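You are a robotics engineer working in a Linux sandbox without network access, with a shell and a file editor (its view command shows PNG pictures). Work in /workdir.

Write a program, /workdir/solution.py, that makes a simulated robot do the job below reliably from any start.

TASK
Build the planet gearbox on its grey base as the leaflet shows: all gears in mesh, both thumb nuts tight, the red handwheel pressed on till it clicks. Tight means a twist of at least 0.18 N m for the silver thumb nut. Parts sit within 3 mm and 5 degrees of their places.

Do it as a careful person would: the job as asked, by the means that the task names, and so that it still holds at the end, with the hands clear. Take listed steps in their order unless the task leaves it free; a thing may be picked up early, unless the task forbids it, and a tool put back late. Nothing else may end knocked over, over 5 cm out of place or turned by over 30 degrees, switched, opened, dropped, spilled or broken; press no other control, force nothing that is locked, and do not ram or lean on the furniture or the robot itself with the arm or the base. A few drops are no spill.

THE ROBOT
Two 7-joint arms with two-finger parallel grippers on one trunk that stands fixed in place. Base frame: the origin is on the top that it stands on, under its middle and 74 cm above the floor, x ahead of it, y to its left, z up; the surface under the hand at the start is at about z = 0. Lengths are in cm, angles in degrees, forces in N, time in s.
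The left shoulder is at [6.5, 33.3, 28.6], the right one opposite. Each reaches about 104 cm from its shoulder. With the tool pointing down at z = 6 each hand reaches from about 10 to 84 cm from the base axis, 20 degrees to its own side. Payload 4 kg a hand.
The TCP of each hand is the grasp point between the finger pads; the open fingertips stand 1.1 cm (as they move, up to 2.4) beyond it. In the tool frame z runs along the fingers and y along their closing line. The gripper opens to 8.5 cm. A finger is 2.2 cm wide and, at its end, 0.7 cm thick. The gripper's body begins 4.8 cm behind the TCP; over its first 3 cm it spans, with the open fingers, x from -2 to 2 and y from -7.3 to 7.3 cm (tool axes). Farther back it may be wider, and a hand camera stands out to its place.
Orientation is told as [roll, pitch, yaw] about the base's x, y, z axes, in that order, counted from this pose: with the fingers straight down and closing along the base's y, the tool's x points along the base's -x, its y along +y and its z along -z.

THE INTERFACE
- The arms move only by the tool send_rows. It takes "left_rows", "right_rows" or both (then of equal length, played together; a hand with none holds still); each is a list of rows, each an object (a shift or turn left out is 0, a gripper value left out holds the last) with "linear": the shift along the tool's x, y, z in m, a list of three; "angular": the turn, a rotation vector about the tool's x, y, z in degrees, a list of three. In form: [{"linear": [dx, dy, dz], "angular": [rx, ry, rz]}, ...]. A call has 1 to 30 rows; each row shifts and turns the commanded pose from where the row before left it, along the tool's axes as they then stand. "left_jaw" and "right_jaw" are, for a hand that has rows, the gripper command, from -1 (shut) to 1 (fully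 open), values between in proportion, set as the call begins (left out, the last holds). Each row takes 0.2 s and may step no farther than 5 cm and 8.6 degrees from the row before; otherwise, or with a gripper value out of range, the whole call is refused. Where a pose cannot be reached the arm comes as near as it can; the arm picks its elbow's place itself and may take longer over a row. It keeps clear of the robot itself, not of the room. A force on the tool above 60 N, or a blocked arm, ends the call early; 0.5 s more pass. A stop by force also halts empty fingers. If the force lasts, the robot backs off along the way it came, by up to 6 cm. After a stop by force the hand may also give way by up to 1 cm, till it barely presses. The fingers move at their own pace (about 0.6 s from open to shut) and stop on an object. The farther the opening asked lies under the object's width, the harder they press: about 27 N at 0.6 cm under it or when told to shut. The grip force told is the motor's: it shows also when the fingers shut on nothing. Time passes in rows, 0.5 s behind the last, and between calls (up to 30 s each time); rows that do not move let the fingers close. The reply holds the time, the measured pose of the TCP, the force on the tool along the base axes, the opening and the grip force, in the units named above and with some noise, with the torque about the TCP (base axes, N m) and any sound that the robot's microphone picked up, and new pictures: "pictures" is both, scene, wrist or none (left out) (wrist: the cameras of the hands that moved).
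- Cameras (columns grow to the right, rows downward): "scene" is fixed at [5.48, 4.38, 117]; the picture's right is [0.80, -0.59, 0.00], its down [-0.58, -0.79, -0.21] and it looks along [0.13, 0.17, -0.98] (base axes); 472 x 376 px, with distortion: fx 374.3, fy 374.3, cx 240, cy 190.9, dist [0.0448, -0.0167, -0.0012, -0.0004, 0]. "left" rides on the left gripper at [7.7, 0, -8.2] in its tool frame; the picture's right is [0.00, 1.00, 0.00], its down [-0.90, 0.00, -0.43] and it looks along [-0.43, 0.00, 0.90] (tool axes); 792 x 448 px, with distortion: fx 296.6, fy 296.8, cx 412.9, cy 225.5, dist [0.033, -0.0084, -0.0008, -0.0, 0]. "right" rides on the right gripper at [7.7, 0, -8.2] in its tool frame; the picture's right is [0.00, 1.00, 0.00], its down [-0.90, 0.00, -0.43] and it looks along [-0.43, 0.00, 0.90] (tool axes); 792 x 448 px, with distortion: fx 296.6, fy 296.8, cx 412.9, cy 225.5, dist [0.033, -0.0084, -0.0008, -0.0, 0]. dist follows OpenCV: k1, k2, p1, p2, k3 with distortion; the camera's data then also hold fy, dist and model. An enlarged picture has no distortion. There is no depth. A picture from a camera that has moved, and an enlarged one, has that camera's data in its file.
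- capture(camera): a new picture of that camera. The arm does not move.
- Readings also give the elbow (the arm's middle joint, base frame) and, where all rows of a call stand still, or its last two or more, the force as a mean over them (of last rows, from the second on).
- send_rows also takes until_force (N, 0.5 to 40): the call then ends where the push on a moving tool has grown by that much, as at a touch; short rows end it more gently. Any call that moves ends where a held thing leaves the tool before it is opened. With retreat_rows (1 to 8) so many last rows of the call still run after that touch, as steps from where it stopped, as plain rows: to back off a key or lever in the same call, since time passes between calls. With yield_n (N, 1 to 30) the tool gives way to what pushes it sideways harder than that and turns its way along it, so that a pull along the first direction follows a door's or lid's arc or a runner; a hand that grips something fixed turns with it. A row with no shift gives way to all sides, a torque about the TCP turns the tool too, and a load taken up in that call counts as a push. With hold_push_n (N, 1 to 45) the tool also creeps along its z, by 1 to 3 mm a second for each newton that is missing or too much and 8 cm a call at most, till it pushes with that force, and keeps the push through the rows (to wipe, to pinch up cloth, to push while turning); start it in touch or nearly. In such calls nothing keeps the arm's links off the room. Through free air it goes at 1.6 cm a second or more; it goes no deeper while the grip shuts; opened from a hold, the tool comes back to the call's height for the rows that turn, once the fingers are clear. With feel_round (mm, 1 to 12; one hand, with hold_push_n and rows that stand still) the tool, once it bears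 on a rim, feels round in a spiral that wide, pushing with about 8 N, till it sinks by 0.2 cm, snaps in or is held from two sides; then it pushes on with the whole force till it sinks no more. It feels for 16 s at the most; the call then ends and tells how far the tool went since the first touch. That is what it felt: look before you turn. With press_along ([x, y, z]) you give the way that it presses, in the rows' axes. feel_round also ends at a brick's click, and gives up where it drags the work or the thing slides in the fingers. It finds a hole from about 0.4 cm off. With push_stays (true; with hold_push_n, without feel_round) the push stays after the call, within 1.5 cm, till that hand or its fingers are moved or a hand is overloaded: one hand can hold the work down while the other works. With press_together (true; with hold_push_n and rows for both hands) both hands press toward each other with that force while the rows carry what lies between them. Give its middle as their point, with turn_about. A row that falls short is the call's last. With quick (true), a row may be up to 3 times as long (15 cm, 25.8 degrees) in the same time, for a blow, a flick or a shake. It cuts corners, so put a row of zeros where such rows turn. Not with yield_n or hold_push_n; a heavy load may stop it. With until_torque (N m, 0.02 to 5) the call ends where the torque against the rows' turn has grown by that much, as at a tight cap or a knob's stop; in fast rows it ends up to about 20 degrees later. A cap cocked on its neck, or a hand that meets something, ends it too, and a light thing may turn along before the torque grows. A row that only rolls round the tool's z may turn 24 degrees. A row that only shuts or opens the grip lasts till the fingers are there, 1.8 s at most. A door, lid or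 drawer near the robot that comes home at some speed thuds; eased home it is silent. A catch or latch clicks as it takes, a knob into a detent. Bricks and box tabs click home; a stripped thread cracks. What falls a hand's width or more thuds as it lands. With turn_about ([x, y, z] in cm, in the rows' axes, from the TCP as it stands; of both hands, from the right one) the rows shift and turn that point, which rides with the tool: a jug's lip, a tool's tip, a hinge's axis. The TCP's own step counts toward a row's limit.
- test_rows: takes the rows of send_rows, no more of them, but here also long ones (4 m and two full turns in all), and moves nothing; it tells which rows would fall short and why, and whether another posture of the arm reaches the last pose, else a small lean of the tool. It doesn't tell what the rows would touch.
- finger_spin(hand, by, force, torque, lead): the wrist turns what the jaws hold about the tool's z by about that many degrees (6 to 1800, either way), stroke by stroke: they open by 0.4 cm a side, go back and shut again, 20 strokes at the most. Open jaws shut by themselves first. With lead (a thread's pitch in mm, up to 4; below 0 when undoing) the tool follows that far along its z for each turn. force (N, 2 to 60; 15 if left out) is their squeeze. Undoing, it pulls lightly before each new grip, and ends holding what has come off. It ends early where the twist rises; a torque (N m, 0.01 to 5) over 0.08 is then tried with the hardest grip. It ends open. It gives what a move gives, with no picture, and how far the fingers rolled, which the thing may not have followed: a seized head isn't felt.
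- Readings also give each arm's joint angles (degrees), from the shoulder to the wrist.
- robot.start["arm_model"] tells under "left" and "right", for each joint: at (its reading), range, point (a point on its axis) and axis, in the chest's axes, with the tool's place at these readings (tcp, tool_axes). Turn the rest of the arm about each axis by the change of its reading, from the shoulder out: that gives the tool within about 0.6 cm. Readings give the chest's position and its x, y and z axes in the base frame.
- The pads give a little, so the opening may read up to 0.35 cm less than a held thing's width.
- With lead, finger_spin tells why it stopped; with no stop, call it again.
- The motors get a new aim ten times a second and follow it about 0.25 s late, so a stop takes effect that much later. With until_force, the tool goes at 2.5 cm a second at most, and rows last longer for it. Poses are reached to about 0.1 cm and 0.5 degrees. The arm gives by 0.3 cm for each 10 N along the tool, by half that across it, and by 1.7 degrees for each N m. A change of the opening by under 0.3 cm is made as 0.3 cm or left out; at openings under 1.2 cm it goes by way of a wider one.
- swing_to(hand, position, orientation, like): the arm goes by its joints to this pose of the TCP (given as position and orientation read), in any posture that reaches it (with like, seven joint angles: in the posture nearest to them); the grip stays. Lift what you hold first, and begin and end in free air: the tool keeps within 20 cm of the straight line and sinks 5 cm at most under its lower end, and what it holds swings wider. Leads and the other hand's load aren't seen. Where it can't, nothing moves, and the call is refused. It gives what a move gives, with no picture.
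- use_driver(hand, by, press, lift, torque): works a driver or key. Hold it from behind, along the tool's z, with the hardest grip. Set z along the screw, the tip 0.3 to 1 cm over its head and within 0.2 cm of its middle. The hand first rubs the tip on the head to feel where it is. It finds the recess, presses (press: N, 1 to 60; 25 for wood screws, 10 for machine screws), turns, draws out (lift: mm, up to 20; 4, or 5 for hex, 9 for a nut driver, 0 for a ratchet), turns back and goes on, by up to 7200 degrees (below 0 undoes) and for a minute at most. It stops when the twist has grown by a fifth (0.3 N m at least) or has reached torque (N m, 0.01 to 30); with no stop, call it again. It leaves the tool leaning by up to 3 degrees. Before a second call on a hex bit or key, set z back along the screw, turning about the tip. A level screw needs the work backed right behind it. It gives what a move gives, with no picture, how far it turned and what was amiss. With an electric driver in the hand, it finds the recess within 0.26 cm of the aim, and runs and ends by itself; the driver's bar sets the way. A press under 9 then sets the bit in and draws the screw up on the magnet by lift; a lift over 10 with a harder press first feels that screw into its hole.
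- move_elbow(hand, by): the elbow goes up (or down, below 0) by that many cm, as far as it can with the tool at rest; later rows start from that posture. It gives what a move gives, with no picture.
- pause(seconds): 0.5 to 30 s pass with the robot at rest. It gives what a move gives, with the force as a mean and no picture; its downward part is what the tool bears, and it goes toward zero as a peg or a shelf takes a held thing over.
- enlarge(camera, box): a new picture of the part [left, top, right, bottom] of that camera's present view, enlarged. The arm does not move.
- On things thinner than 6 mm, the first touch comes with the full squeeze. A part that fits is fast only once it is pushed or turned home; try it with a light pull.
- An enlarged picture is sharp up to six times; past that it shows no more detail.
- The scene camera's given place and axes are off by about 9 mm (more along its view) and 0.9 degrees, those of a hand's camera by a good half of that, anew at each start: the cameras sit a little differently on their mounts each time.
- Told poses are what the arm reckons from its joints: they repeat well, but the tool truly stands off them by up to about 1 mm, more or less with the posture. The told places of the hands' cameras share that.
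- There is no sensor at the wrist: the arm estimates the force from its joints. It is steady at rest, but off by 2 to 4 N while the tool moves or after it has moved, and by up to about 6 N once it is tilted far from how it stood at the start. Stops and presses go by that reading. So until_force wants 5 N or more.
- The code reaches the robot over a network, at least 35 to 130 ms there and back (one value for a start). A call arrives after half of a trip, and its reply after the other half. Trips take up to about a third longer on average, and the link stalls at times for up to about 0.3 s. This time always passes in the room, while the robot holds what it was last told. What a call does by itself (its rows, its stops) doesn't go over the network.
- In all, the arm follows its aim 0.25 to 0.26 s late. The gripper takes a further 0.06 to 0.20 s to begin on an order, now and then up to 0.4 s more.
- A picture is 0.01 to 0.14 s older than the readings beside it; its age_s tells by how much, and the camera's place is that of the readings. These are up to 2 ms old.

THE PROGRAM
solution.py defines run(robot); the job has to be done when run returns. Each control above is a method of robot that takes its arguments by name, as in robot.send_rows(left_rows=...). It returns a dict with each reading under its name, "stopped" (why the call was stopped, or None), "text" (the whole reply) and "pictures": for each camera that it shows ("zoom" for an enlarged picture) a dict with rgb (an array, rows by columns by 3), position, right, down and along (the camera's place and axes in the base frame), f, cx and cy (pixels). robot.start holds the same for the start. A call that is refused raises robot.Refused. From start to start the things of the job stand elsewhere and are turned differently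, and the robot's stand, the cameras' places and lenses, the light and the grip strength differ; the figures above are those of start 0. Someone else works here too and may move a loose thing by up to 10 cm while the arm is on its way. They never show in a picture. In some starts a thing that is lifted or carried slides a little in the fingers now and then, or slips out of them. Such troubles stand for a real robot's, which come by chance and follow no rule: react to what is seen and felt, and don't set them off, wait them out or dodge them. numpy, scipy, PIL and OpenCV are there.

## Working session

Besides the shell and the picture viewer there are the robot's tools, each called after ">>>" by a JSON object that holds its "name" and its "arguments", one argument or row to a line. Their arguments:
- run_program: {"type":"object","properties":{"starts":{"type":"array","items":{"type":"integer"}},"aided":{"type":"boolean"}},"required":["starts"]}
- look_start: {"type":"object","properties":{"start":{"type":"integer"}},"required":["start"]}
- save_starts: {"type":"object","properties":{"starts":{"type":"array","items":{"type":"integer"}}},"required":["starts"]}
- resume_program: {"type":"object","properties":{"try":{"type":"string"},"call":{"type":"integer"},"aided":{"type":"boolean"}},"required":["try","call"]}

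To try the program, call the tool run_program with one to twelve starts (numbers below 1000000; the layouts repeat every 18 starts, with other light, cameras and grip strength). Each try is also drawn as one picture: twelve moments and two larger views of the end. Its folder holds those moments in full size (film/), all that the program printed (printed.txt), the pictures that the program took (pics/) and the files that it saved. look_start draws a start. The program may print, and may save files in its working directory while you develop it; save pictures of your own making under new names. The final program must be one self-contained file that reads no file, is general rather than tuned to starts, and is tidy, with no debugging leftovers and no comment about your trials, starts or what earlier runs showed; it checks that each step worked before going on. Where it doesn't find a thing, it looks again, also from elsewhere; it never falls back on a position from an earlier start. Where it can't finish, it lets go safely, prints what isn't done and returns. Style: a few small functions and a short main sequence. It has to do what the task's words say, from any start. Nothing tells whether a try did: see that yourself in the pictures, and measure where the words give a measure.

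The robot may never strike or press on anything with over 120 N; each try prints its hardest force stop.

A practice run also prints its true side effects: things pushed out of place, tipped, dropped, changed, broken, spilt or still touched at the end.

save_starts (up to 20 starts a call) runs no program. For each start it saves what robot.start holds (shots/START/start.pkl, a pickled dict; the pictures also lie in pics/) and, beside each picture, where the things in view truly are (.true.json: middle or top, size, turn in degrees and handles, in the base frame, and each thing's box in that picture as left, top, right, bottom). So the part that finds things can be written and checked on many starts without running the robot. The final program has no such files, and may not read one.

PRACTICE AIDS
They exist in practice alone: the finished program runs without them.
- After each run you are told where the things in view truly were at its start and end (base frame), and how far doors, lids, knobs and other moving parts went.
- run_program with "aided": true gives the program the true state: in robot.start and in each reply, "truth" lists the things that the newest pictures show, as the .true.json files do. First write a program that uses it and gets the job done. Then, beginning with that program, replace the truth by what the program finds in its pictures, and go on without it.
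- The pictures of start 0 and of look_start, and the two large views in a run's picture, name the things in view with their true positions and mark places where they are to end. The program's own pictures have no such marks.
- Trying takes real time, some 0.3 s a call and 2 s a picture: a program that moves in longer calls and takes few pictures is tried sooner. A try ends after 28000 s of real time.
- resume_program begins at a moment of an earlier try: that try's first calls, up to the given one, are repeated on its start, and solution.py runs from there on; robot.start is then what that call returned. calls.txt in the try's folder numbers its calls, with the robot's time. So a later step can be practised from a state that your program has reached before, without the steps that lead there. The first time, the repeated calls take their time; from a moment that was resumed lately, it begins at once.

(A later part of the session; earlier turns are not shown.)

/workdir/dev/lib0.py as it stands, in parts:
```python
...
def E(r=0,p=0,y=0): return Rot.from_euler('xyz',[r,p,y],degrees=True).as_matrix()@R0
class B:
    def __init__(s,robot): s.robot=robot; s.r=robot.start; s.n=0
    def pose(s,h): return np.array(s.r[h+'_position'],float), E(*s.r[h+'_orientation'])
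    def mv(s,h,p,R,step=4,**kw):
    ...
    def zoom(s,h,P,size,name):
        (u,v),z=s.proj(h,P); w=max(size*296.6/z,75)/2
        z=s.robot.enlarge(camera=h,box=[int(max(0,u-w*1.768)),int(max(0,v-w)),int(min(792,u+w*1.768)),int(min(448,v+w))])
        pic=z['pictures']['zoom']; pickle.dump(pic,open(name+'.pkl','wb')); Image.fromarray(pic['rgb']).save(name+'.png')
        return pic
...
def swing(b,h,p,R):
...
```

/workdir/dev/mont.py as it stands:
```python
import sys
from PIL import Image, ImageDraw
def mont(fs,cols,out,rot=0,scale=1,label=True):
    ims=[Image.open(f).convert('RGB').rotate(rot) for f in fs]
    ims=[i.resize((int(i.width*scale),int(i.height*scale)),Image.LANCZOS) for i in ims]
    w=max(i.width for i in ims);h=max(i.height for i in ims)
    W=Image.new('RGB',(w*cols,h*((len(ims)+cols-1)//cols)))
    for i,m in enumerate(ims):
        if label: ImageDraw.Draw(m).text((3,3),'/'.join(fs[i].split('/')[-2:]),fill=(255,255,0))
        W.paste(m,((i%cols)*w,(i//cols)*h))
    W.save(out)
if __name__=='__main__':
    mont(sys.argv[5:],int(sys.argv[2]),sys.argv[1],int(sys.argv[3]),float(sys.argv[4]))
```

>>> {"name": "run_program", "arguments": {
  "starts": [1]
}}

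```text
start 1: the program ran to its end; ended at 76 s after 54 calls; force stops 0; side effects: none; picture: runs/005_start1/film.png
truly, at the start (base frame, cm): steel axle middle [37.9, -28.8, 2.3], turned 49.0 degrees; blue planet gear middle [24.1, 52.1, 1.2], turned -130.0 degrees; steel axle middle [42.3, -17.3, 2.3], turned -113.0 degrees; blue planet gear middle [21.0, 26.8, 1.2], turned -150.0 degrees; steel axle middle [45.8, 10.2, 2.3], turned -43.0 degrees; blue planet gear middle [32.6, 51.2, 1.2], turned 13.0 degrees; orange sun gear middle [46.7, 1.7, 3.3], turned -12.0 degrees; plywood ring gear middle [37.7, 36.9, 0.7], turned 161.0 degrees; clear bridge plate middle [55.3, -13.0, 0.5], turned -148.0 degrees; black spacer middle [22.3, -20.7, 1.3], turned 170.0 degrees; black spacer middle [40.7, -5.6, 1.3], turned -117.0 degrees; brass collar bush middle [19.5, 3.9, 0.9], turned -29.0 degrees; silver thumb nut middle [16.7, -13.7, 0.9], turned -127.0 degrees; silver thumb nut middle [14.5, -7.3, 0.9], turned 103.0 degrees; red handwheel middle [47.9, -26.2, 1.2], turned -21.0 degrees; gearbox leaflet middle [61.6, 20.8, 13.3], turned -92.0 degrees
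truly, at the end (base frame, cm): steel axle middle [37.9, -28.8, 2.3], turned 49.0 degrees; blue planet gear middle [24.1, 52.1, 1.2], turned -130.0 degrees; steel axle middle [42.3, -17.3, 2.3], turned -113.0 degrees; blue planet gear middle [21.0, 26.8, 1.2], turned -150.0 degrees; steel axle middle [45.8, 10.2, 2.3], turned -43.0 degrees; blue planet gear middle [32.6, 51.2, 1.2], turned 13.0 degrees; orange sun gear middle [46.7, 1.7, 3.3], turned -12.0 degrees; plywood ring gear middle [37.7, 36.9, 0.7], turned 161.0 degrees; clear bridge plate middle [55.3, -13.0, 0.5], turned -148.0 degrees; black spacer middle [22.3, -20.7, 1.3], turned 170.0 degrees; black spacer middle [40.7, -5.6, 1.3], turned -117.0 degrees; brass collar bush middle [19.5, 3.9, 0.9], turned -29.0 degrees; silver thumb nut middle [16.7, -13.7, 0.9], turned -127.0 degrees; silver thumb nut middle [14.5, -7.3, 0.9], turned 103.0 degrees; red handwheel middle [47.9, -26.2, 1.2], turned -21.0 degrees; axle holder middle [34.3, -13.0, 0.8], turned -90.0 degrees

.
.
.
.
.
.
.
.
.
.
.
.
.
.
.
.
.
.
.
.
.
.
.
.
.
.
.
.
.
.
.
.
.
.
.
.
.
.
.
.
.
.
.
.
.
.
.
.
.
.
.
.
.
.
.
.
.
.
.
.
.
.
.
.
.
.
.
.
.
.
.
.
.
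.
.
.
.
.
.
.
.
.
.
.
.
.
.
.
.
.
.
.
.
.
.
.
.
.
.
.
.
.
.
.
.
.
.
.
.
.
.
.
.
.
.
.
.
.
.
.
.
.
.
.
.
.
.
.
.
.
.
.
.
.
.
.
.
.
.
.
.
.
.
.
.
.
.
.
.
.
.
.
.
.
.
.
.
.
.
.
.
.
.
.
.
.
.
.
.
.
.
.
.
.
.
.
.
.
.
.
.
.
.
.
.
.
.
.
.
.
.
.
.
.
.
.
.
.
.
.
.
.
.
.
.
.
.
.
.
.
.
.
.
.
.
.
.
.
.
.
.
.
.
.
.
.
.
.
.
.
.
.
.
.
.
.
.
.
.
.
.
.
.
.
.
.
.
.
.
.
.
.
.
.
.
.
.
.
.
.
.
.
.
.
.
.
.
.
.
.
.
.
.
.
.
.
.
.
.
.
.
.
.
.
.
.
.
.
.
.
.
.
.
.
.
.
.
.
.
.
.
.
.
.
.
.
.
.
.
.
.
.
.
.
.
.
.
.
.
.
.
.
.
.
.
.
.
.
.
.
.
.
.
.
.
.
.
.
.
.
.
.
.
.
.
.
.
.
.
.
.
.
.
.
.
.
.
.
.
.
.
.
.
.
.
.
.
.
.
.
.
.
.
.
.
.
.
.
.
.
.
.
.
.
.
.
.
.
.
.
.
.
.
.
.
.
.
.
.
.
.
.
.
.
.
.
.
.
.
.
.
.
.
.
.
.
.
.
.
.
.
.
.
.
.
.
.
.
.
.
.
.
.
.
.
.
.
.
.
.
.
.
.
.
.
.
.
.
.
.
.
.
.
.
.
.
.
.
.
.
.
.
.
.
.
.
.
.
.
.
.
.
.
.
.
.
.
.
.
.
.
.
.
.
.
.
.
.
.
.
.
.
.
.
.
.
.
.
.
.
.
.
.
.
.
.
.
.
.
.
.
.
.
.
.
.
.
.
.
.
.
.
.
.
.
.
.
.
.
.
.
.
.
.
.
.
.
.
.
.
.
.
.
.
.
.
.
.
.
.
.
.
.
.
.
.
.
.
.
.
.
.
.
.
.
.
.
.
.
.
.
.
.
.
.
.
.
.
.
.
.
.
.
.
.
.
.
.
.
.
.
.
.
.
.
.
.
.
.
.
.
.
.
.
.
.
.
.
.
.
.
.
.
.
.
.
.
.
.
.
.
.
.
.
.
.
.
.
.
.
.
.
.
.
.
.
.
.
.
.
.
.
.
.
.
.
.
.
.
.
.
.
.
.
.
.
.
.
.
.
.
.
.
.
.
.
.
.
.
.
.
.
.
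.
.
.
.
.
.
.
.
.
.
.
.
.
.
.
.
.
.
.
.
.
.
.
.
.
.
.
.
.
.
.
.
.
.
.
.
.
.
.
.
.
.
.
.
.
.
.
.
.
.
.
.
.
.
.
.
.
.
.
.
.
.
.
.
.
.
.
.
.
.
.
.
.
.
.
.
.
.
.
.
.
.
.
.
.
.
.
.
.
.
.
.
.
.
.
.
.
.
.
.
.
.
.
.
.
.
.
.
.
.
.
.
.
.
.
.
.
.
.
.
.
.
.
.
.
.
.
.
.
.
.
.
.
.
.
.
.
.
.
.
.
.
.
.
.
.
.
.
.
.
.
.
.
.
.
.
.
.
.
.
.
.
.
.
.
.
.
.
.
.
.
.
.
.
.
.
.
.
.
.
.
.
.
.
.
.
.
.
.
.
.
.
.
.
.
.
.
.
.
.
.
.
.
.
.
.
.
.
.
.
.
.
.
.
.
.
.
.
.
.
.
.
.
.
.
.
.
.
.
.
.
.
.
.
.
.
.
.
.
.
.
.
.
.
.
.
.
.
.
.
.
.
.
.
.
.
.
.
.
.
.
.
.
.
.
.
.
.
.
.
.
.
.
.
.
.
.
.
.
.
.
.
.
.
.
.
.
.
.
.
.
.
.
.
.
.
.
.
.
.
.
.
.
.
.
.
.
.
.
.
.
.
.
.
.
.
.
.
.
.
.
.
.
.
.
.
.
.
.
.
.
.
.
.
.
.
.
.
.
.
.
.
.
.
.
.
.
.
.
.
.
.
.
.
.
.
.
.
.
.
.
.
.
.
.
.
.
.
.
.
.
.
.
.
.
.
.
.
.
.
.
.
.
.
.
.
.
.
.
.
.
.
.
.
.
.
.
.
.
.
.
.
.
.
.
.
.
.
.
.
.
.
.
.
.
.
.
.
.
.
.
.
.
.
.
.
.
.
.
.
.
.
.
.
.
.
.
.
.
.
.
.
.
.
.
.
.
.
.
.
.
.
.
.
.
.
.
.
.
.
.
.
.
.
.
.
.
.
.
.
.
.
.
.
.
.
.
.
.
.
.
.
.
.
.
.
.
.
.
.
.
.
.
.
.
.
.
.
.
.
.
.
.
.
.
.
.
.
.
.
.
.
.
.
.
.
.
.
.
.
.
.
.
.
.
.
.
.
.
.
.
.
.
.
.
.
.
.
.
.
.
.
.
.
.
.
.
.
.
.
.
.
.
.
.
.
.
.
.
.
.
.
.
.
.
.
.
.
.
.
.
.
.
.
.
.
```

```bash
cd /workdir; grep -v '^\.$' runs/005_start1/printed.txt; python3 dev/mont.py /tmp/a.png 3 0 0.62 runs/005_start1/base0[0368].png runs/005_start1/base1[02].png  runs/005_start1/baseb0[039].png
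```

```text
sw left [25. 58. 30.] [  0.   0. 180.] [-53.   2.   0. 106.   0.  72.  53.] 0.000 -> 5.2 [25.02, 58.02, 30.01] [0.0, 0.1, -179.7] [-47.7, 1.9, 5.6, 106.1, -0.3, 72.0, 53.1]
sw right [34.3 11.4 12. ] [0. 0. 0.] [ 57.  40.   0.  85.   0.  55. 123.] 0.000 -> 4.6 [34.25, 11.39, 11.98] [-0.1, 0.1, -0.1] [57.8, 39.8, 0.7, 85.2, -0.6, 55.2, 123.0]
sw right [34.3 11.4 12. ] [  0.   0. -60.] [57. 40.  0. 85.  0. 55. 63.] 0.000 -> 4.3 [34.3, 11.35, 11.96] [-0.2, 0.1, -60.0] [57.8, 39.7, 0.9, 85.2, -1.0, 55.2, 63.5]
sw right [34.3 11.4 12. ] [   0.    0. -120.] [57. 40.  0. 85.  0. 55.  3.] 0.000 -> 4.5 [34.29, 11.38, 12.01] [-0.2, 0.0, -120.0] [57.6, 39.7, 0.7, 85.2, -0.8, 55.1, 3.4]
sw right [34.3 11.4 12. ] [  0.   0. 180.] [ 57.  40.   0.  85.   0.  55. -57.] 0.000 -> 4.4 [34.29, 11.36, 12.0] [0.0, -0.1, -180.0] [58.1, 39.7, 1.3, 85.3, -1.1, 55.1, -56.4]
sw right [34.3 11.4 12. ] [  0.   0. 120.] [  57.   40.    0.   85.    0.   55. -117.] 0.000 -> 4.4 [34.3, 11.39, 11.97] [-0.1, -0.1, 120.0] [58.4, 39.6, 1.8, 85.5, -1.4, 54.8, -116.2]
sw right [34.3 11.4 20. ] [  0.   0. 120.] [  57.   34.    0.   79.    0.   67. -117.] 0.000 -> 1.9 [34.31, 11.4, 20.05] [-0.2, -0.1, 120.1] [58.7, 34.1, 2.3, 79.1, -1.4, 66.5, -116.2]
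sw right [34.3 11.4 20. ] [  0.   0. 180.] [ 57.  34.   0.  79.   0.  67. -57.] 0.000 -> 4.2 [34.31, 11.32, 20.03] [0.2, -0.1, 179.9] [57.1, 34.4, -0.4, 78.6, 0.2, 67.2, -57.6]
sw right [34.3 11.4 20. ] [  0.   0. -90.] [57. 34.  0. 79.  0. 67. 33.] 0.000 -> 5.8 [34.31, 11.34, 19.98] [0.1, 0.0, -90.3] [56.5, 34.4, -1.4, 78.9, 1.0, 66.8, 31.6]
sw right [34.3   7.09 13.24] [  0.  20. -90.] [ 46.  28.   0. 110. -28.  30.  67.] 0.000 -> 3.2 [34.32, 7.09, 13.2] [0.0, 20.2, -89.7] [43.8, 28.3, -2.9, 109.9, -25.9, 29.7, 65.4]
sw right [34.3  15.88 11.01] [  0. -25. -90.] [65. 64.  0. 41. 10. 98. 24.] 0.000 -> 4.7 [34.32, 15.88, 11.0] [0.0, -24.7, -89.8] [65.3, 63.5, 0.0, 41.7, 10.2, 97.3, 24.1]
sw right [38.78 11.4  11.01] [  0. -25. 180.] [ 44.  56.   0.  57. -17.  85. -40.] 0.000 -> 4.6 [38.79, 11.43, 11.06] [0.3, -25.0, 179.9] [43.9, 56.7, -0.5, 56.9, -16.6, 85.3, -40.1]
sw right [34.3 11.4  8.5] [  0.   0. 180.] [ 57.  43.   0.  87.   0.  50. -57.] 0.000 -> 3.0 [34.34, 11.42, 8.51] [0.1, 0.1, 179.9] [58.0, 42.6, 1.1, 87.0, -0.8, 50.4, -56.8]
sw right [34.3 11.4  8.5] [  0.   0. -90.] [57. 43.  0. 87.  0. 50. 33.] 0.000 -> 5.8 [34.28, 11.38, 8.48] [0.2, 0.0, -90.0] [56.5, 42.6, -1.5, 87.3, 1.5, 50.0, 31.4]
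```

View /tmp/a.png

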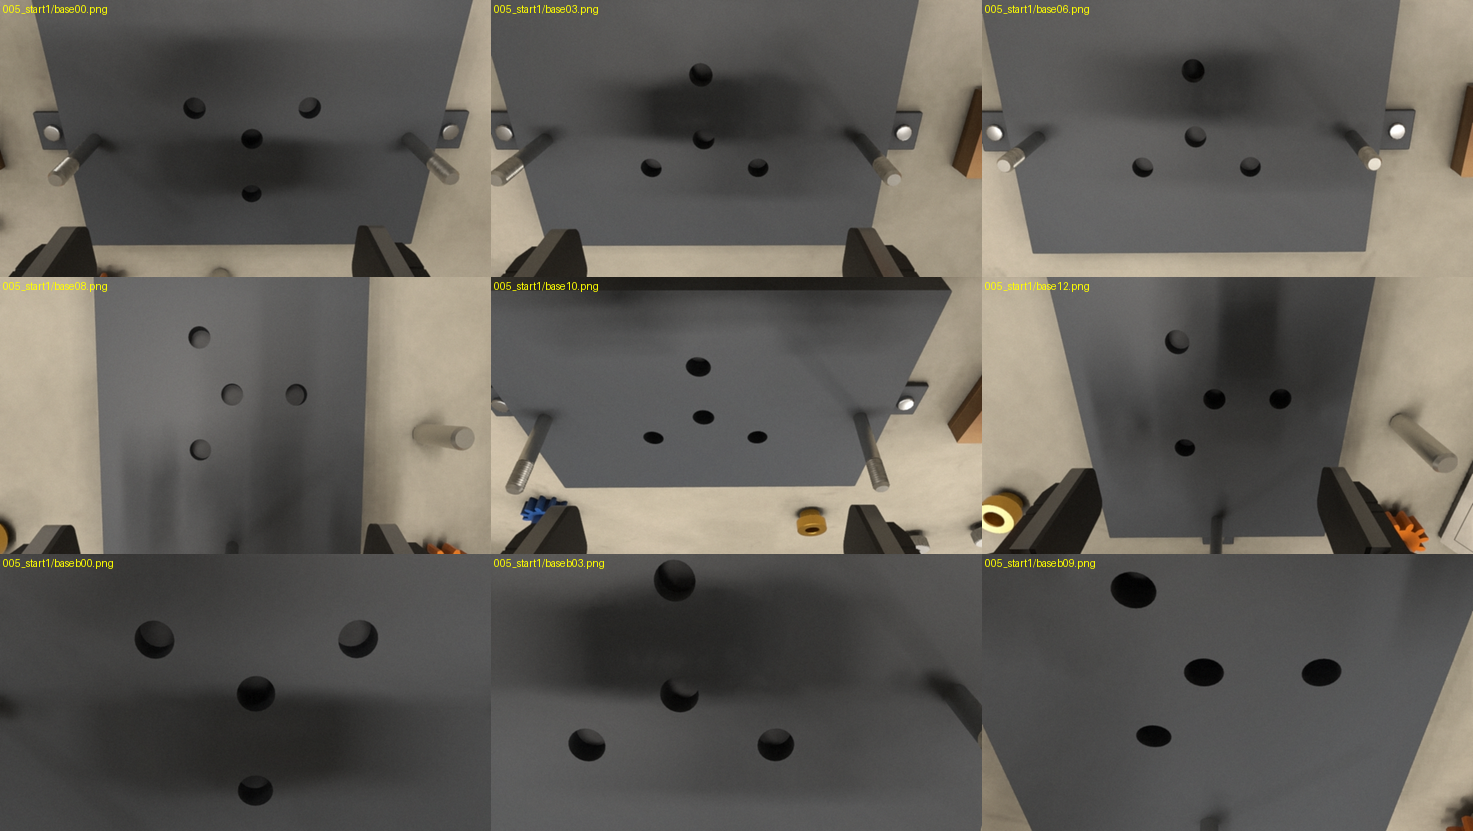

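```bash
cd /workdir; cat > dev/vis0.py <<'E'
import numpy as np, cv2, pickle
from scipy.spatial.transform import Rotation as Rot
def frame(at=(0,0,0),turn=(0,0,0)):
    T=np.eye(4); T[:3,:3]=Rot.from_rotvec(np.radians(np.asarray(turn,float))).as_matrix(); T[:3,3]=at; return T
def apply(T,P): return np.asarray(P)@T[:3,:3].T+T[:3,3]
inv=np.linalg.inv
class View:
    def __init__(s,pic):
        if isinstance(pic,str): pic=pickle.load(open(pic,'rb'))
        s.rgb=pic['rgb']; s.f=pic['f']; s.c=np.array([pic['cx'],pic['cy']])
        s.told=np.eye(4); s.told[:3,:3]=Rot.from_matrix(np.c_[pic['right'],pic['down'],pic['along']]).as_matrix(); s.told[:3,3]=pic['position']
        s.T=s.told
        lg=np.log(cv2.GaussianBlur(s.rgb.astype(np.float32),(0,0),0.8)+20)
        s.im=np.dstack([lg.mean(2),1.5*(lg[...,0]-lg[...,1]),1.0*(lg[...,2]-lg[...,1])])
    def px(s,P,T=None):
        q=apply(inv(s.T if T is None else T),P); return s.c+s.f*q[...,:2]/q[...,2:]
    def hit(s,uv,z):
        d=np.r_[(np.array(uv)-s.c)/s.f,1]@s.T[:3,:3].T; return s.T[:3,3]+d*(z-s.T[2,3])/d[2]
    def find(s,uv,n,reach):
        k=np.arange(-reach-2,reach+3,dtype=np.float32); t=n[:,::-1]*[1,-1]
        pr=0
        for o in (-1.5,0,1.5):
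            m=(uv[:,None]+o*t[:,None]+k[None,:,None]*n[:,None]).astype(np.float32)
            pr=pr+cv2.remap(s.im,m[...,0],m[...,1],cv2.INTER_CUBIC,borderMode=cv2.BORDER_REPLICATE)/3
        g=np.linalg.norm(pr[:,2:]-pr[:,:-2],axis=2)/2
        c=g[:,1:-1]; peak=(c>=g[:,:-2])&(c>=g[:,2:])
        sc=np.where(peak,np.sqrt(c),0)*np.exp(-0.5*(k[2:-2]/reach)**2)
        i=sc.argmax(1); r=np.arange(len(i)); a,b,d=g[r,i],g[r,i+1],g[r,i+2]
        off=k[2:-2][i]+np.clip(0.5*(a-d)/np.minimum(a-2*b+d,-1e-6),-.5,.5)
        h,w=s.im.shape[:2]; ins=(uv>reach+3).all(1)&(uv<[w-reach-4,h-reach-4]).all(1)
        return off,b*ins
def circ(c,r,n=48):
    a=np.arange(n)*2*np.pi/n
    return np.c_[c[0]+r*np.cos(a),c[1]+r*np.sin(a),np.full(n,c[2])],np.c_[-np.sin(a),np.cos(a),0*a]
def line(a,b,n=30):
    a=np.array(a,float);b=np.array(b,float); return a+np.linspace(.05,.95,n)[:,None]*(b-a),np.tile((b-a)/np.linalg.norm(b-a),(n,1))
def sil(c,r,z0,z1,eye,n=12):
    d=eye[:2]-np.array(c[:2]); a=np.arctan2(d[1],d[0]); h=np.arccos(min(1,r/np.linalg.norm(d)))
    L=[line([c[0]+r*np.cos(a+s*h),c[1]+r*np.sin(a+s*h),z0],[c[0]+r*np.cos(a+s*h),c[1]+r*np.sin(a+s*h),z1],n) for s in(1,-1)]
    return cat(L)
def cat(L): return np.vstack([l[0] for l in L]),np.vstack([l[1] for l in L])
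def gfit(views,fn,x,reaches,prior=None):
    """fn(x,view)->(P,tangent,camera T)"""
    x=np.array(x,float); x0=x.copy()
    for reach in reaches:
        obs=[]
        for v in views:
            P,t,T=fn(x,v); uv=v.px(P,T); d=v.px(P+0.01*t,T)-uv; n=d[:,::-1]*[1,-1]; n/=np.linalg.norm(n,axis=1)[:,None]+1e-12
            off,g=v.find(uv,n,reach); obs.append((uv+off[:,None]*n,n,np.clip((g-0.008)/0.02,0,1)))
        def res(x):
            o=[]
            for v,(q,n,w) in zip(views,obs):
                P,t,T=fn(x,v); o.append(((v.px(P,T)-q)*n).sum(1))
            return np.concatenate(o)
        w0=np.concatenate([o[2] for o in obs]); r=res(x)
        J=np.array([(res(x+1e-4*e)-r)/1e-4 for e in np.eye(len(x))]).T
        dx=np.zeros(len(x)); Pm=np.diag(1/np.array(prior if prior is not None else [100.]*len(x))**2)
        for it in range(8):
            w=w0/(1+((r+J@dx)/max(0.5,reach/4))**2)**(1 if it<3 else 2)
            dx=-np.linalg.solve(J.T@(J*w[:,None])+Pm,J.T@(w*r)+Pm@(x-x0))
        x+=dx; r=r+J@dx
    return x,r,w,np.cumsum([len(o[2]) for o in obs])
def draw(v,P,T=None,s=2):
    im=cv2.resize(v.rgb,None,fx=s,fy=s,interpolation=cv2.INTER_CUBIC)
    for u in v.px(P,T):
        if np.abs(u).max()<5000: cv2.circle(im,(int(round((u[0]+.5)*s-.5)),int(round((u[1]+.5)*s-.5))),1,(0,255,0),-1)
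    return im
E
cat > dev/t1.py <<'E'
from vis0 import *
import glob
from PIL import Image
V=[View(f) for f in sorted(glob.glob('../runs/005_start1/base??.pkl'))]
# rough: hole centres by dark blobs
for i in (0,3,6,12):
    v=V[i]; g=cv2.GaussianBlur(v.rgb.mean(2).astype(np.float32),(0,0),1); bg=cv2.medianBlur(g.astype(np.uint8),81)
    n,l,st,c=cv2.connectedComponentsWithStats((g<0.75*bg).astype(np.uint8))
    print(i,[(v.hit(c[k],1.8).round(2)[:2],st[k,4]) for k in range(1,n) if 300<st[k,4]<1500])
v=V[6]
for uv in [(82,407),(618,404),(35,266),(632,262)]: print(v.hit(uv,1.8),v.hit(uv,6.5))
E
cd dev; python3 t1.py
```

```text
0 [(array([32.38,  8.71]), np.int32(969)), (array([32.37, 14.94]), np.int32(951)), (array([33.4 , 23.23]), np.int32(971)), (array([33.54,  0.27]), np.int32(1057)), (array([34.15, 11.82]), np.int32(889)), (array([34.59, 20.79]), np.int32(961)), (array([34.67,  2.89]), np.int32(1428)), (array([35.44, -2.49]), np.int32(386)), (array([37.73, 11.82]), np.int32(675)), (array([41.35, 19.13]), np.int32(1336)), (array([41.07,  0.83]), np.int32(1039)), (array([42.93, 22.54]), np.int32(1243)), (array([43.04, -3.18]), np.int32(964)), (array([44.02,  2.7 ]), np.int32(351))]
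3 [(array([38.11, 13.39]), np.int32(1093)), (array([35.26,  1.84]), np.int32(1081)), (array([34.36, 13.47]), np.int32(567)), (array([32.7 , 16.51]), np.int32(765)), (array([32.71, 10.28]), np.int32(767)), (array([32.46, 25.15]), np.int32(673)), (array([27.19,  3.82]), np.int32(1343)), (array([27.28, 22.15]), np.int32(1199)), (array([25.68,  0.43]), np.int32(1174)), (array([25.53, 26.14]), np.int32(863))]
6 [(array([38.12, 13.41]), np.int32(1144)), (array([34.98,  1.72]), np.int32(1289)), (array([34.49,  4.72]), np.int32(1156)), (array([34.34, 22.49]), np.int32(1175)), (array([34.37, 13.48]), np.int32(623)), (array([32.7, 10.3]), np.int32(796)), (array([32.67, 16.56]), np.int32(769)), (array([27.61,  3.4 ]), np.int32(526)), (array([27.57, 23.47]), np.int32(529))]
12 [(array([31.63, 15.77]), np.int32(680)), (array([33.6, 12.8]), np.int32(969)), (array([37.16, 12.82]), np.int32(950)), (array([44.05, 11.78]), np.int32(497)), (array([31.81,  9.7 ]), np.int32(746)), (array([46.22,  9.34]), np.int32(1039)), (array([49.04,  5.73]), np.int32(1282)), (array([20.2,  6. ]), np.int32(1379)), (array([33.62,  3.04]), np.int32(1255)), (array([18.69,  4.07]), np.int32(543))]
[27.1329955  23.84885092  1.8       ] [29.79549725 21.64620958  6.5       ]
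[27.17959783  2.99207287  1.8       ] [29.83378721  4.50961585  6.5       ]
[32.90495776 24.4814524   1.8       ] [34.53792545 22.16597512  6.5       ]
[32.98746925  3.18445904  1.8       ] [34.60571951  4.66768646  6.5       ]
```

```bash
cd /workdir/dev; cat > t2.py <<'E'
from vis0 import *
import glob
from PIL import Image
np.set_printoptions(suppress=True,precision=3,linewidth=150)
V=[View(f) for f in sorted(glob.glob('../runs/005_start1/base??.pkl'))]
VB=[View(f) for f in sorted(glob.glob('../runs/005_start1/baseb??.pkl'))]
def fn(x,v,stud=False):
    T=v.told@frame(x[:3],x[3:6]); B=frame(x[6:9],[x[9],x[10],x[11]]); hx,hy,rh,rp,sy,sz,sr=x[12:19]
    eye=apply(inv(B),T[:3,3])
    L=[line([-hx,-hy,0],[-hx,hy,0]),line([hx,-hy,0],[hx,hy,0])]+[line([a*2,b*hy,0],[a*hx,b*hy,0],15) for a in(1,-1) for b in(1,-1)]
    L+=[circ([0,0,0],rh,24)]+[circ([rp*np.cos(a),rp*np.sin(a),0],rh,24) for a in np.radians([0,120,240])]
    if stud:
        for s in(1,-1): L+=[circ([0,s*sy,sz],x[19],16),sil([0,s*sy],sr,sz-1.8,sz-.3,eye)]
    P,t=cat(L); return apply(B,P),t@B[:3,:3].T,T
x=np.array([0.7,0,0,0,0,0, 34.25,12.65,1.8,0,0,0, 7,10,.64,3.6,8.6,5,.4,.3])
x,r,w,ix=gfit(V,fn,x,[40,30,20,12,8,5,3,3]); print(x, np.median(abs(r)))
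x,r,w,ix=gfit(V+VB,fn,x,[5,3,3]); print(x, np.median(abs(r)))
for i,(a,b) in enumerate(zip(np.r_[0,ix[:-1]],ix)): print(i,np.sqrt(np.average(r[a:b]**2,weights=w[a:b])).round(2),end='; ')
x,r,w,ix=gfit(V+VB,lambda x,v:fn(x,v,True),x,[12,8,5,3,3]); print(x, np.median(abs(r)))
ims=[draw(v,fn(x,v,True)[0],fn(x,v)[2],1) for v in [V[0],V[3],V[10],VB[12]]]
Image.fromarray(np.vstack([np.hstack(ims[:2]),np.hstack(ims[2:])])).save('/tmp/a.png')
np.save('x1.npy',x)
E
python3 t2.py
```

```text
[ 0.685  0.045  0.071 -0.207  0.293 -0.024 34.338 12.597  1.652 -0.015  0.101  0.171  7.514 10.515  0.59   3.603  8.6    5.     0.4    0.3  ] 0.36364294068589886
[ 0.657  0.039  0.084 -0.195  0.378 -0.228 34.333 12.597  1.649  0.053  0.055  0.399  7.512 10.514  0.598  3.604  8.6    5.     0.4    0.3  ] 0.623554413242736
0 0.36; 1 0.34; 2 0.23; 3 0.27; 4 0.27; 5 0.47; 6 0.24; 7 0.21; 8 0.3; 9 0.42; 10 0.49; 11 0.29; 12 0.47; 13 0.43; 14 0.33; 15 0.4; 16 0.38; 17 0.3; 18 0.53; 19 0.43; 20 0.46; 21 0.47; 22 0.64; 23 0.39; 24 0.31; 25 0.63; [ 0.7    0.045  0.083 -0.188  0.232  0.137 34.341 12.598  1.646 -0.039  0.048  0.     7.515 10.51   0.598  3.604  8.813  4.723  0.39   0.301] 0.7204045270837409
```

View /tmp/a.png

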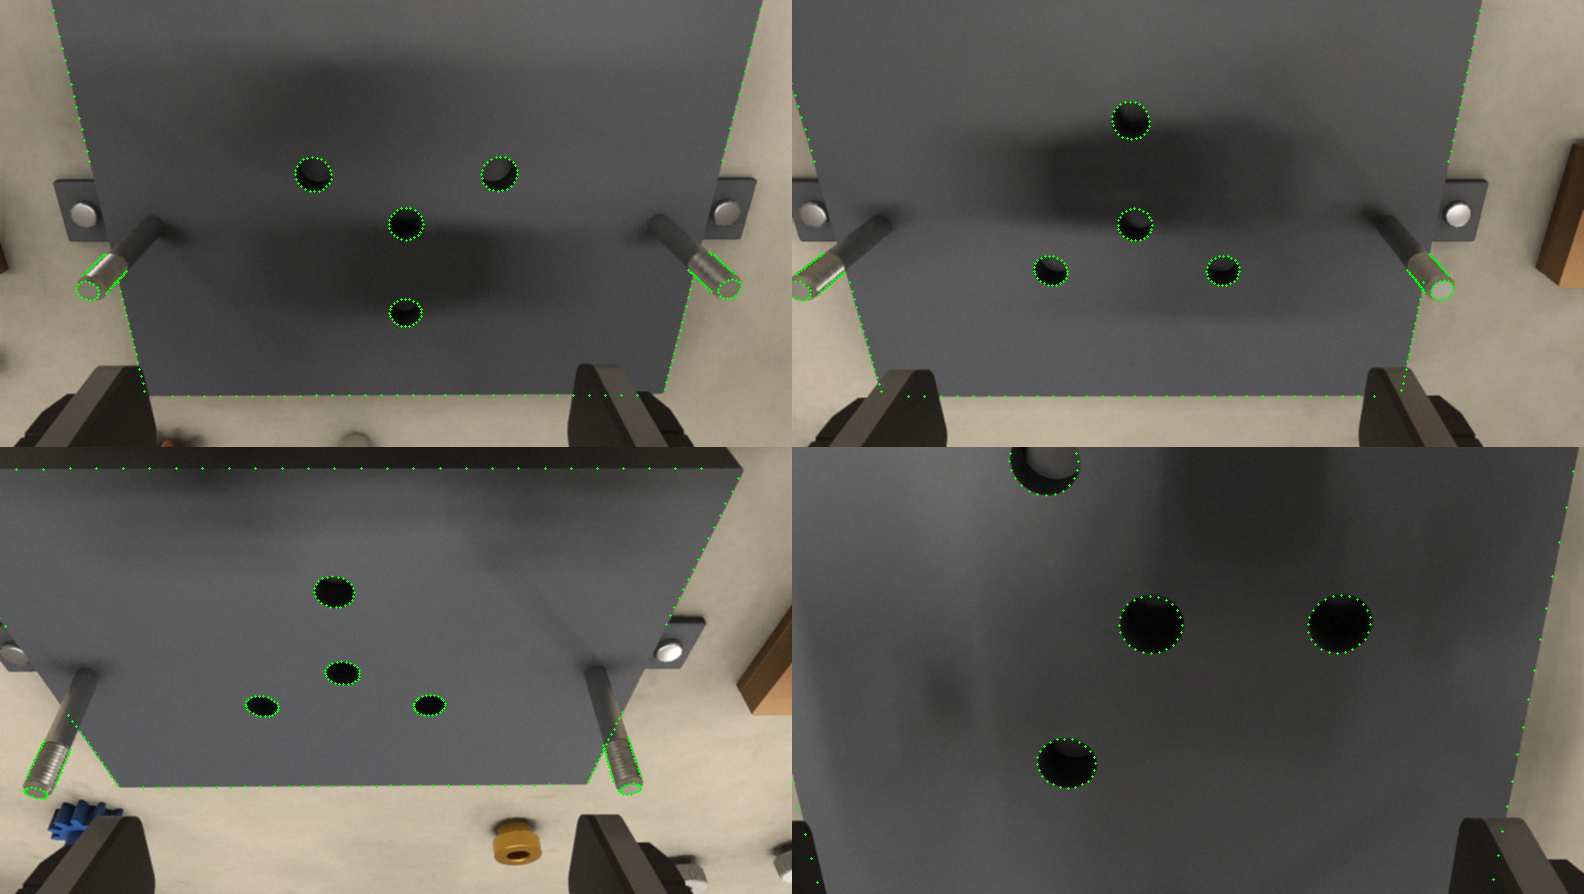

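```bash
cd /workdir; cat dev/lib0.py > solution.py; cat >> solution.py <<'E'
import sys
def run(robot):
    sys.stdout=open('log.txt','w')
    b=B(robot)
    swing(b,'left',[25,68,40.],E(0,0,180))
    T={'axle':([37.9,-28.8,2.3],5),'sun':([46.7,1.7,3.3],7),'planet':([21.0,26.8,1.2],5),'plate':([55.3,-13,.5],14),'spacer':([22.3,-20.7,1.3],4),'bush':([19.5,3.9,.9],4),'nut':([16.7,-13.7,.9],4),'wheel':([47.9,-26.2,1.2],5),'ring':([37.7,36.9,.7],15),'holder':([34.3,-13,1.6],13)}
    def view(n,i,yaw,tilt,d,z):
        c,sz=T[n]; R=E(0,tilt,yaw)
        p=np.array([c[0]-d*np.cos(np.radians(yaw)),c[1]-d*np.sin(np.radians(yaw)),z])
        hi=p+[0,0,max(0,16-z)]
        if swing(b,'right',hi,R):
            if z<16: b.mv('right',p,R); b.r=robot.pause(seconds=0.5)
            b.zoom('right',np.array(c)+R[:,1]*-0.6,sz,f'{n}{i}')
            if z<16: b.mv('right',hi,R)
    for n,yaws in dict(axle=(180,90),sun=(-90,-10),planet=(0,-90,180),plate=(-60,120,-150),spacer=(-90,180),bush=(-90,180,0),nut=(-90,180),wheel=(180,90),holder=(180,-90)).items():
        for i,y in enumerate(yaws):
            view(n,i,y,0,0 if i else -4,13 if n in('plate','holder') else 11)
    view('ring',0,20,0,3,15); view('ring',1,90,-20,10,14); view('ring',2,60,-10,6,15)
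    for n,y,d in [('axle',-40,12),('wheel',-30,12),('sun',20,14),('planet',90,14),('bush',100,12),('nut',140,-25),('spacer',-150,14),('plate',10,16)]:
        if d>0: view(n,5,y,-42,d,9.5 if n!='sun' else 10)
    view('nut',5,180,-42,14,9.5)
    sys.stdout.close(); sys.stdout=sys.__stdout__
E
```

```text
(no output)
```

>>> {"name": "run_program", "arguments": {
  "starts": [1]
}}

```text
start 1: the program ran to its end; ended at 332 s after 179 calls; force stops 0; side effects: none; picture: runs/006_start1/film.png
truly, at the start (base frame, cm): steel axle middle [37.9, -28.8, 2.3], turned 49.0 degrees; blue planet gear middle [24.1, 52.1, 1.2], turned -130.0 degrees; steel axle middle [42.3, -17.3, 2.3], turned -113.0 degrees; blue planet gear middle [21.0, 26.8, 1.2], turned -150.0 degrees; steel axle middle [45.8, 10.2, 2.3], turned -43.0 degrees; blue planet gear middle [32.6, 51.2, 1.2], turned 13.0 degrees; orange sun gear middle [46.7, 1.7, 3.3], turned -12.0 degrees; plywood ring gear middle [37.7, 36.9, 0.7], turned 161.0 degrees; clear bridge plate middle [55.3, -13.0, 0.5], turned -148.0 degrees; black spacer middle [22.3, -20.7, 1.3], turned 170.0 degrees; black spacer middle [40.7, -5.6, 1.3], turned -117.0 degrees; brass collar bush middle [19.5, 3.9, 0.9], turned -29.0 degrees; silver thumb nut middle [16.7, -13.7, 0.9], turned -127.0 degrees; silver thumb nut middle [14.5, -7.3, 0.9], turned 103.0 degrees; red handwheel middle [47.9, -26.2, 1.2], turned -21.0 degrees; gearbox leaflet middle [61.6, 20.8, 13.3], turned -92.0 degrees
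truly, at the end (base frame, cm): steel axle middle [37.9, -28.8, 2.3], turned 49.0 degrees; blue planet gear middle [24.1, 52.1, 1.2], turned -130.0 degrees; steel axle middle [42.3, -17.3, 2.3], turned -113.0 degrees; blue planet gear middle [21.0, 26.8, 1.2], turned -150.0 degrees; steel axle middle [45.8, 10.2, 2.3], turned -43.0 degrees; blue planet gear middle [32.6, 51.2, 1.2], turned 13.0 degrees; orange sun gear middle [46.7, 1.7, 3.3], turned -12.0 degrees; plywood ring gear middle [37.7, 36.9, 0.7], turned 161.0 degrees; clear bridge plate middle [55.3, -13.0, 0.5], turned -148.0 degrees; black spacer middle [22.3, -20.7, 1.3], turned 170.0 degrees; black spacer middle [40.7, -5.6, 1.3], turned -117.0 degrees; brass collar bush middle [19.5, 3.9, 0.9], turned -29.0 degrees; silver thumb nut middle [16.7, -13.7, 0.9], turned -127.0 degrees; silver thumb nut middle [14.5, -7.3, 0.9], turned 103.0 degrees; red handwheel middle [47.9, -26.2, 1.2], turned -21.0 degrees; axle holder middle [34.3, -13.0, 0.8], turned -90.0 degrees
```

```bash
cd /workdir; grep REF runs/006_start1/log.txt; cd runs/006_start1; ls *.png | tr '\n' ' '; python3 ../../dev/mont.py /tmp/a.png 3 180 0.66 axle[05].png sun[05].png planet[025].png spacer[05].png bush[05].png nut[05].png wheel[05].png;  python3 ../../dev/mont.py /tmp/b.png 2 180 1 plate[0125].png ring[02].png
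```

```text
REFUSED it found no way there; nothing moved [ 67.  76.   0.  -0.  -0. 100. 133.] 1.7254022731484786
REFUSED it found no way there; nothing moved [ 13.  15.   0. 149. -76.  44. -24.] 1.693400848095712e-19
REFUSED it found no way there; nothing moved [  46.   15.    0.  150.  -50.  -31. -162.] 1.4540230652914305e-17
axle0.png axle1.png axle5.png bush0.png bush1.png bush2.png film.png holder0.png holder1.png nut0.png nut1.png nut5.png planet0.png planet1.png planet2.png planet5.png plate0.png plate1.png plate2.png ring1.png ring2.png spacer0.png spacer1.png spacer5.png sun0.png sun1.png sun5.png wheel0.png wheel1.png wheel5.png 
```

View /tmp/a.png

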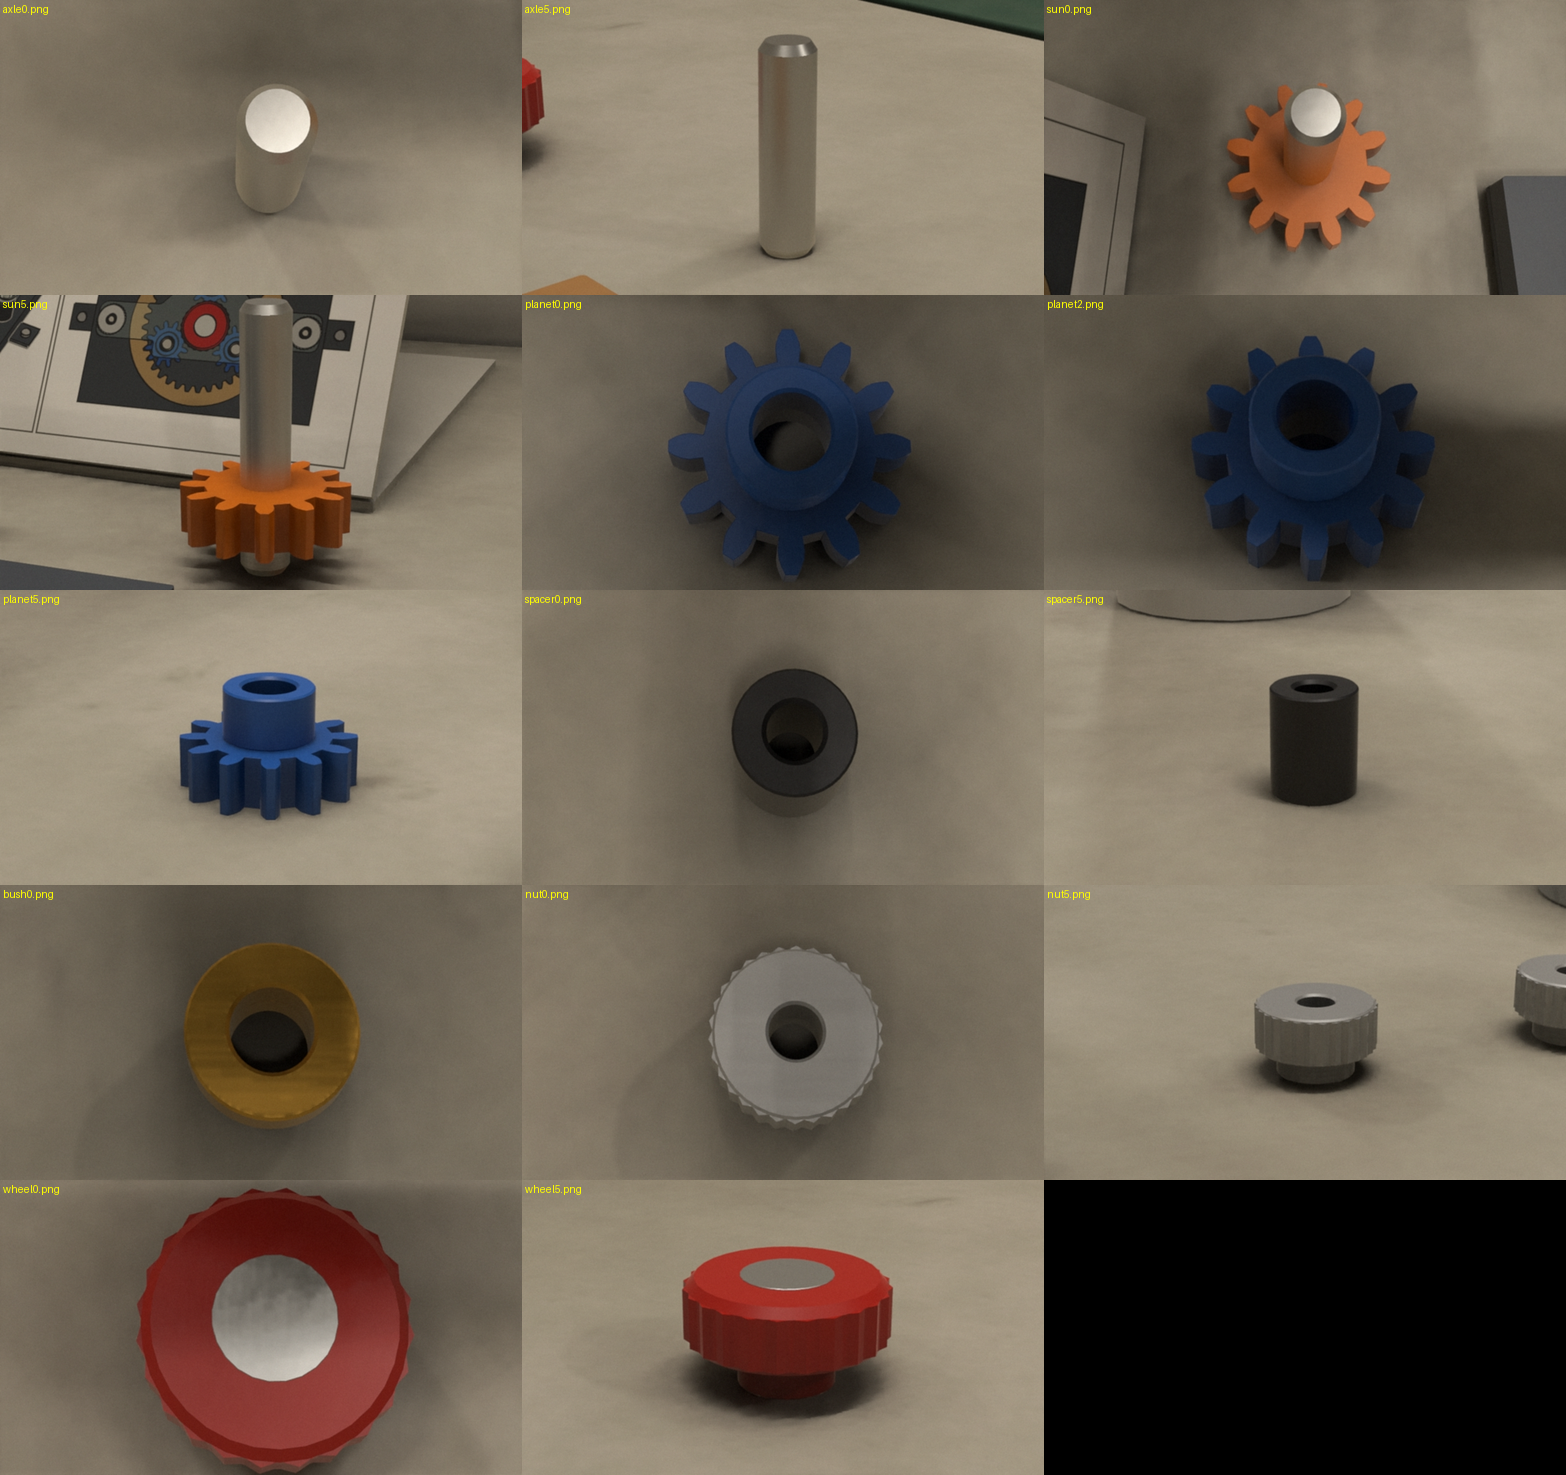

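View /tmp/b.png

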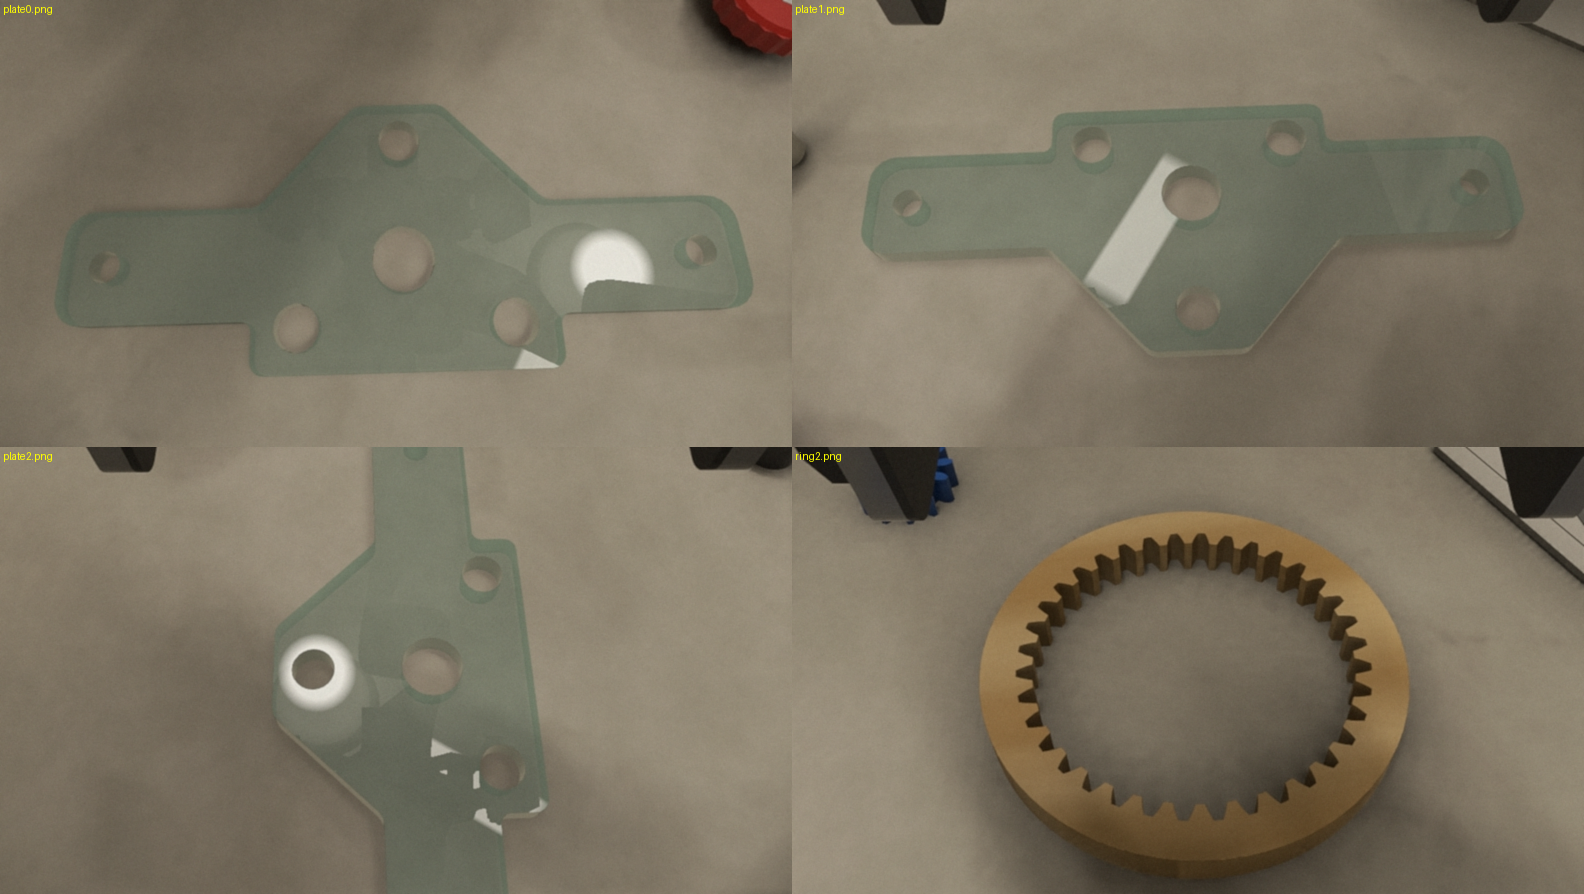

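```bash
cd /workdir/dev; cat > t3.py <<'E'
from vis0 import *
from PIL import Image
x=np.load('x1.npy'); CAL=frame(x[:3],x[3:6])
def L(n):
    v=View(f'../runs/006_start1/{n}.pkl'); v.T=v.told@CAL; return v
def rect(v,o,ex,ey,w,h,s,grid=0.5):
    U,W=np.meshgrid(np.arange(w[0]*s,w[1]*s)/s,np.arange(h[1]*s,h[0]*s,-1)/s)
    P=np.array(o)+U[...,None]*np.array(ex)+W[...,None]*np.array(ey); m=v.px(P).astype(np.float32)
    im=cv2.remap(v.rgb,m[...,0],m[...,1],cv2.INTER_CUBIC); im=np.clip(im*1.4,0,255).astype(np.uint8); ov=im.copy()
    for a in np.arange(np.ceil(w[0]/grid)*grid,w[1],grid): cv2.line(ov,(int(round((a-w[0])*s)),0),(int(round((a-w[0])*s)),9999),(0,255,0) if abs(a-round(a))<.01 else (0,255,255),1); abs(a-round(a))<.01 and cv2.putText(im,'%d'%round(a),(int((a-w[0])*s)+2,12),0,.4,(255,255,0))
    for a in np.arange(np.ceil(h[0]/grid)*grid,h[1],grid): cv2.line(ov,(0,int(round((h[1]-a)*s))),(9999,int(round((h[1]-a)*s))),(0,255,0) if abs(a-round(a))<.01 else (0,255,255),1); abs(a-round(a))<.01 and cv2.putText(im,'%d'%round(a),(2,int((h[1]-a)*s)-2),0,.4,(255,255,0))
    return cv2.addWeighted(im,.75,ov,.25,0)
if __name__=='__main__':
    T={'axle':[37.9,-28.8,0],'sun':[46.7,1.7,0],'planet':[21.0,26.8,0],'spacer':[22.3,-20.7,0],'nut':[16.7,-13.7,0],'wheel':[47.9,-26.2,0],'bush':[19.5,3.9,0]}
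    ims=[]
    for n in ['sun','axle','planet','spacer','nut','wheel']:
        v=L(n+'5'); d=np.array(T[n])-v.T[:3,3]; ex=np.cross(d,[0,0,1]); ex/=np.linalg.norm(ex)
        ims.append(rect(v,T[n],ex,[0,0,1],(-2.5,2.5),(-.7,7) if len(ims)<2 else (-.7,3.15),100))
    Image.fromarray(np.hstack([ims[0],ims[1][:,150:350],np.vstack(ims[2:4])[:770],np.vstack(ims[4:])[:770]])).save('/tmp/a.png')
    v=L('plate0'); a=np.radians(-148)
    p=rect(v,[55.3,-13,.9],[np.cos(a),np.sin(a),0],[-np.sin(a),np.cos(a),0],(-11,11),(-5,5),70)
    q=[rect(L('planet0'),[21,26.8,1.2],[1,0,0],[0,1,0],(-2.5,2.5),(-2.5,2.5),100),rect(L('ring2'),[37.7,36.9,1.4],[1,0,0],[0,1,0],(-7.5,2.9),(-7.5,-2.5),100)]
    Image.fromarray(np.vstack([p,np.hstack(q)])).save('/tmp/b.png')
E
python3 t3.py
```

```text
(no output)
```

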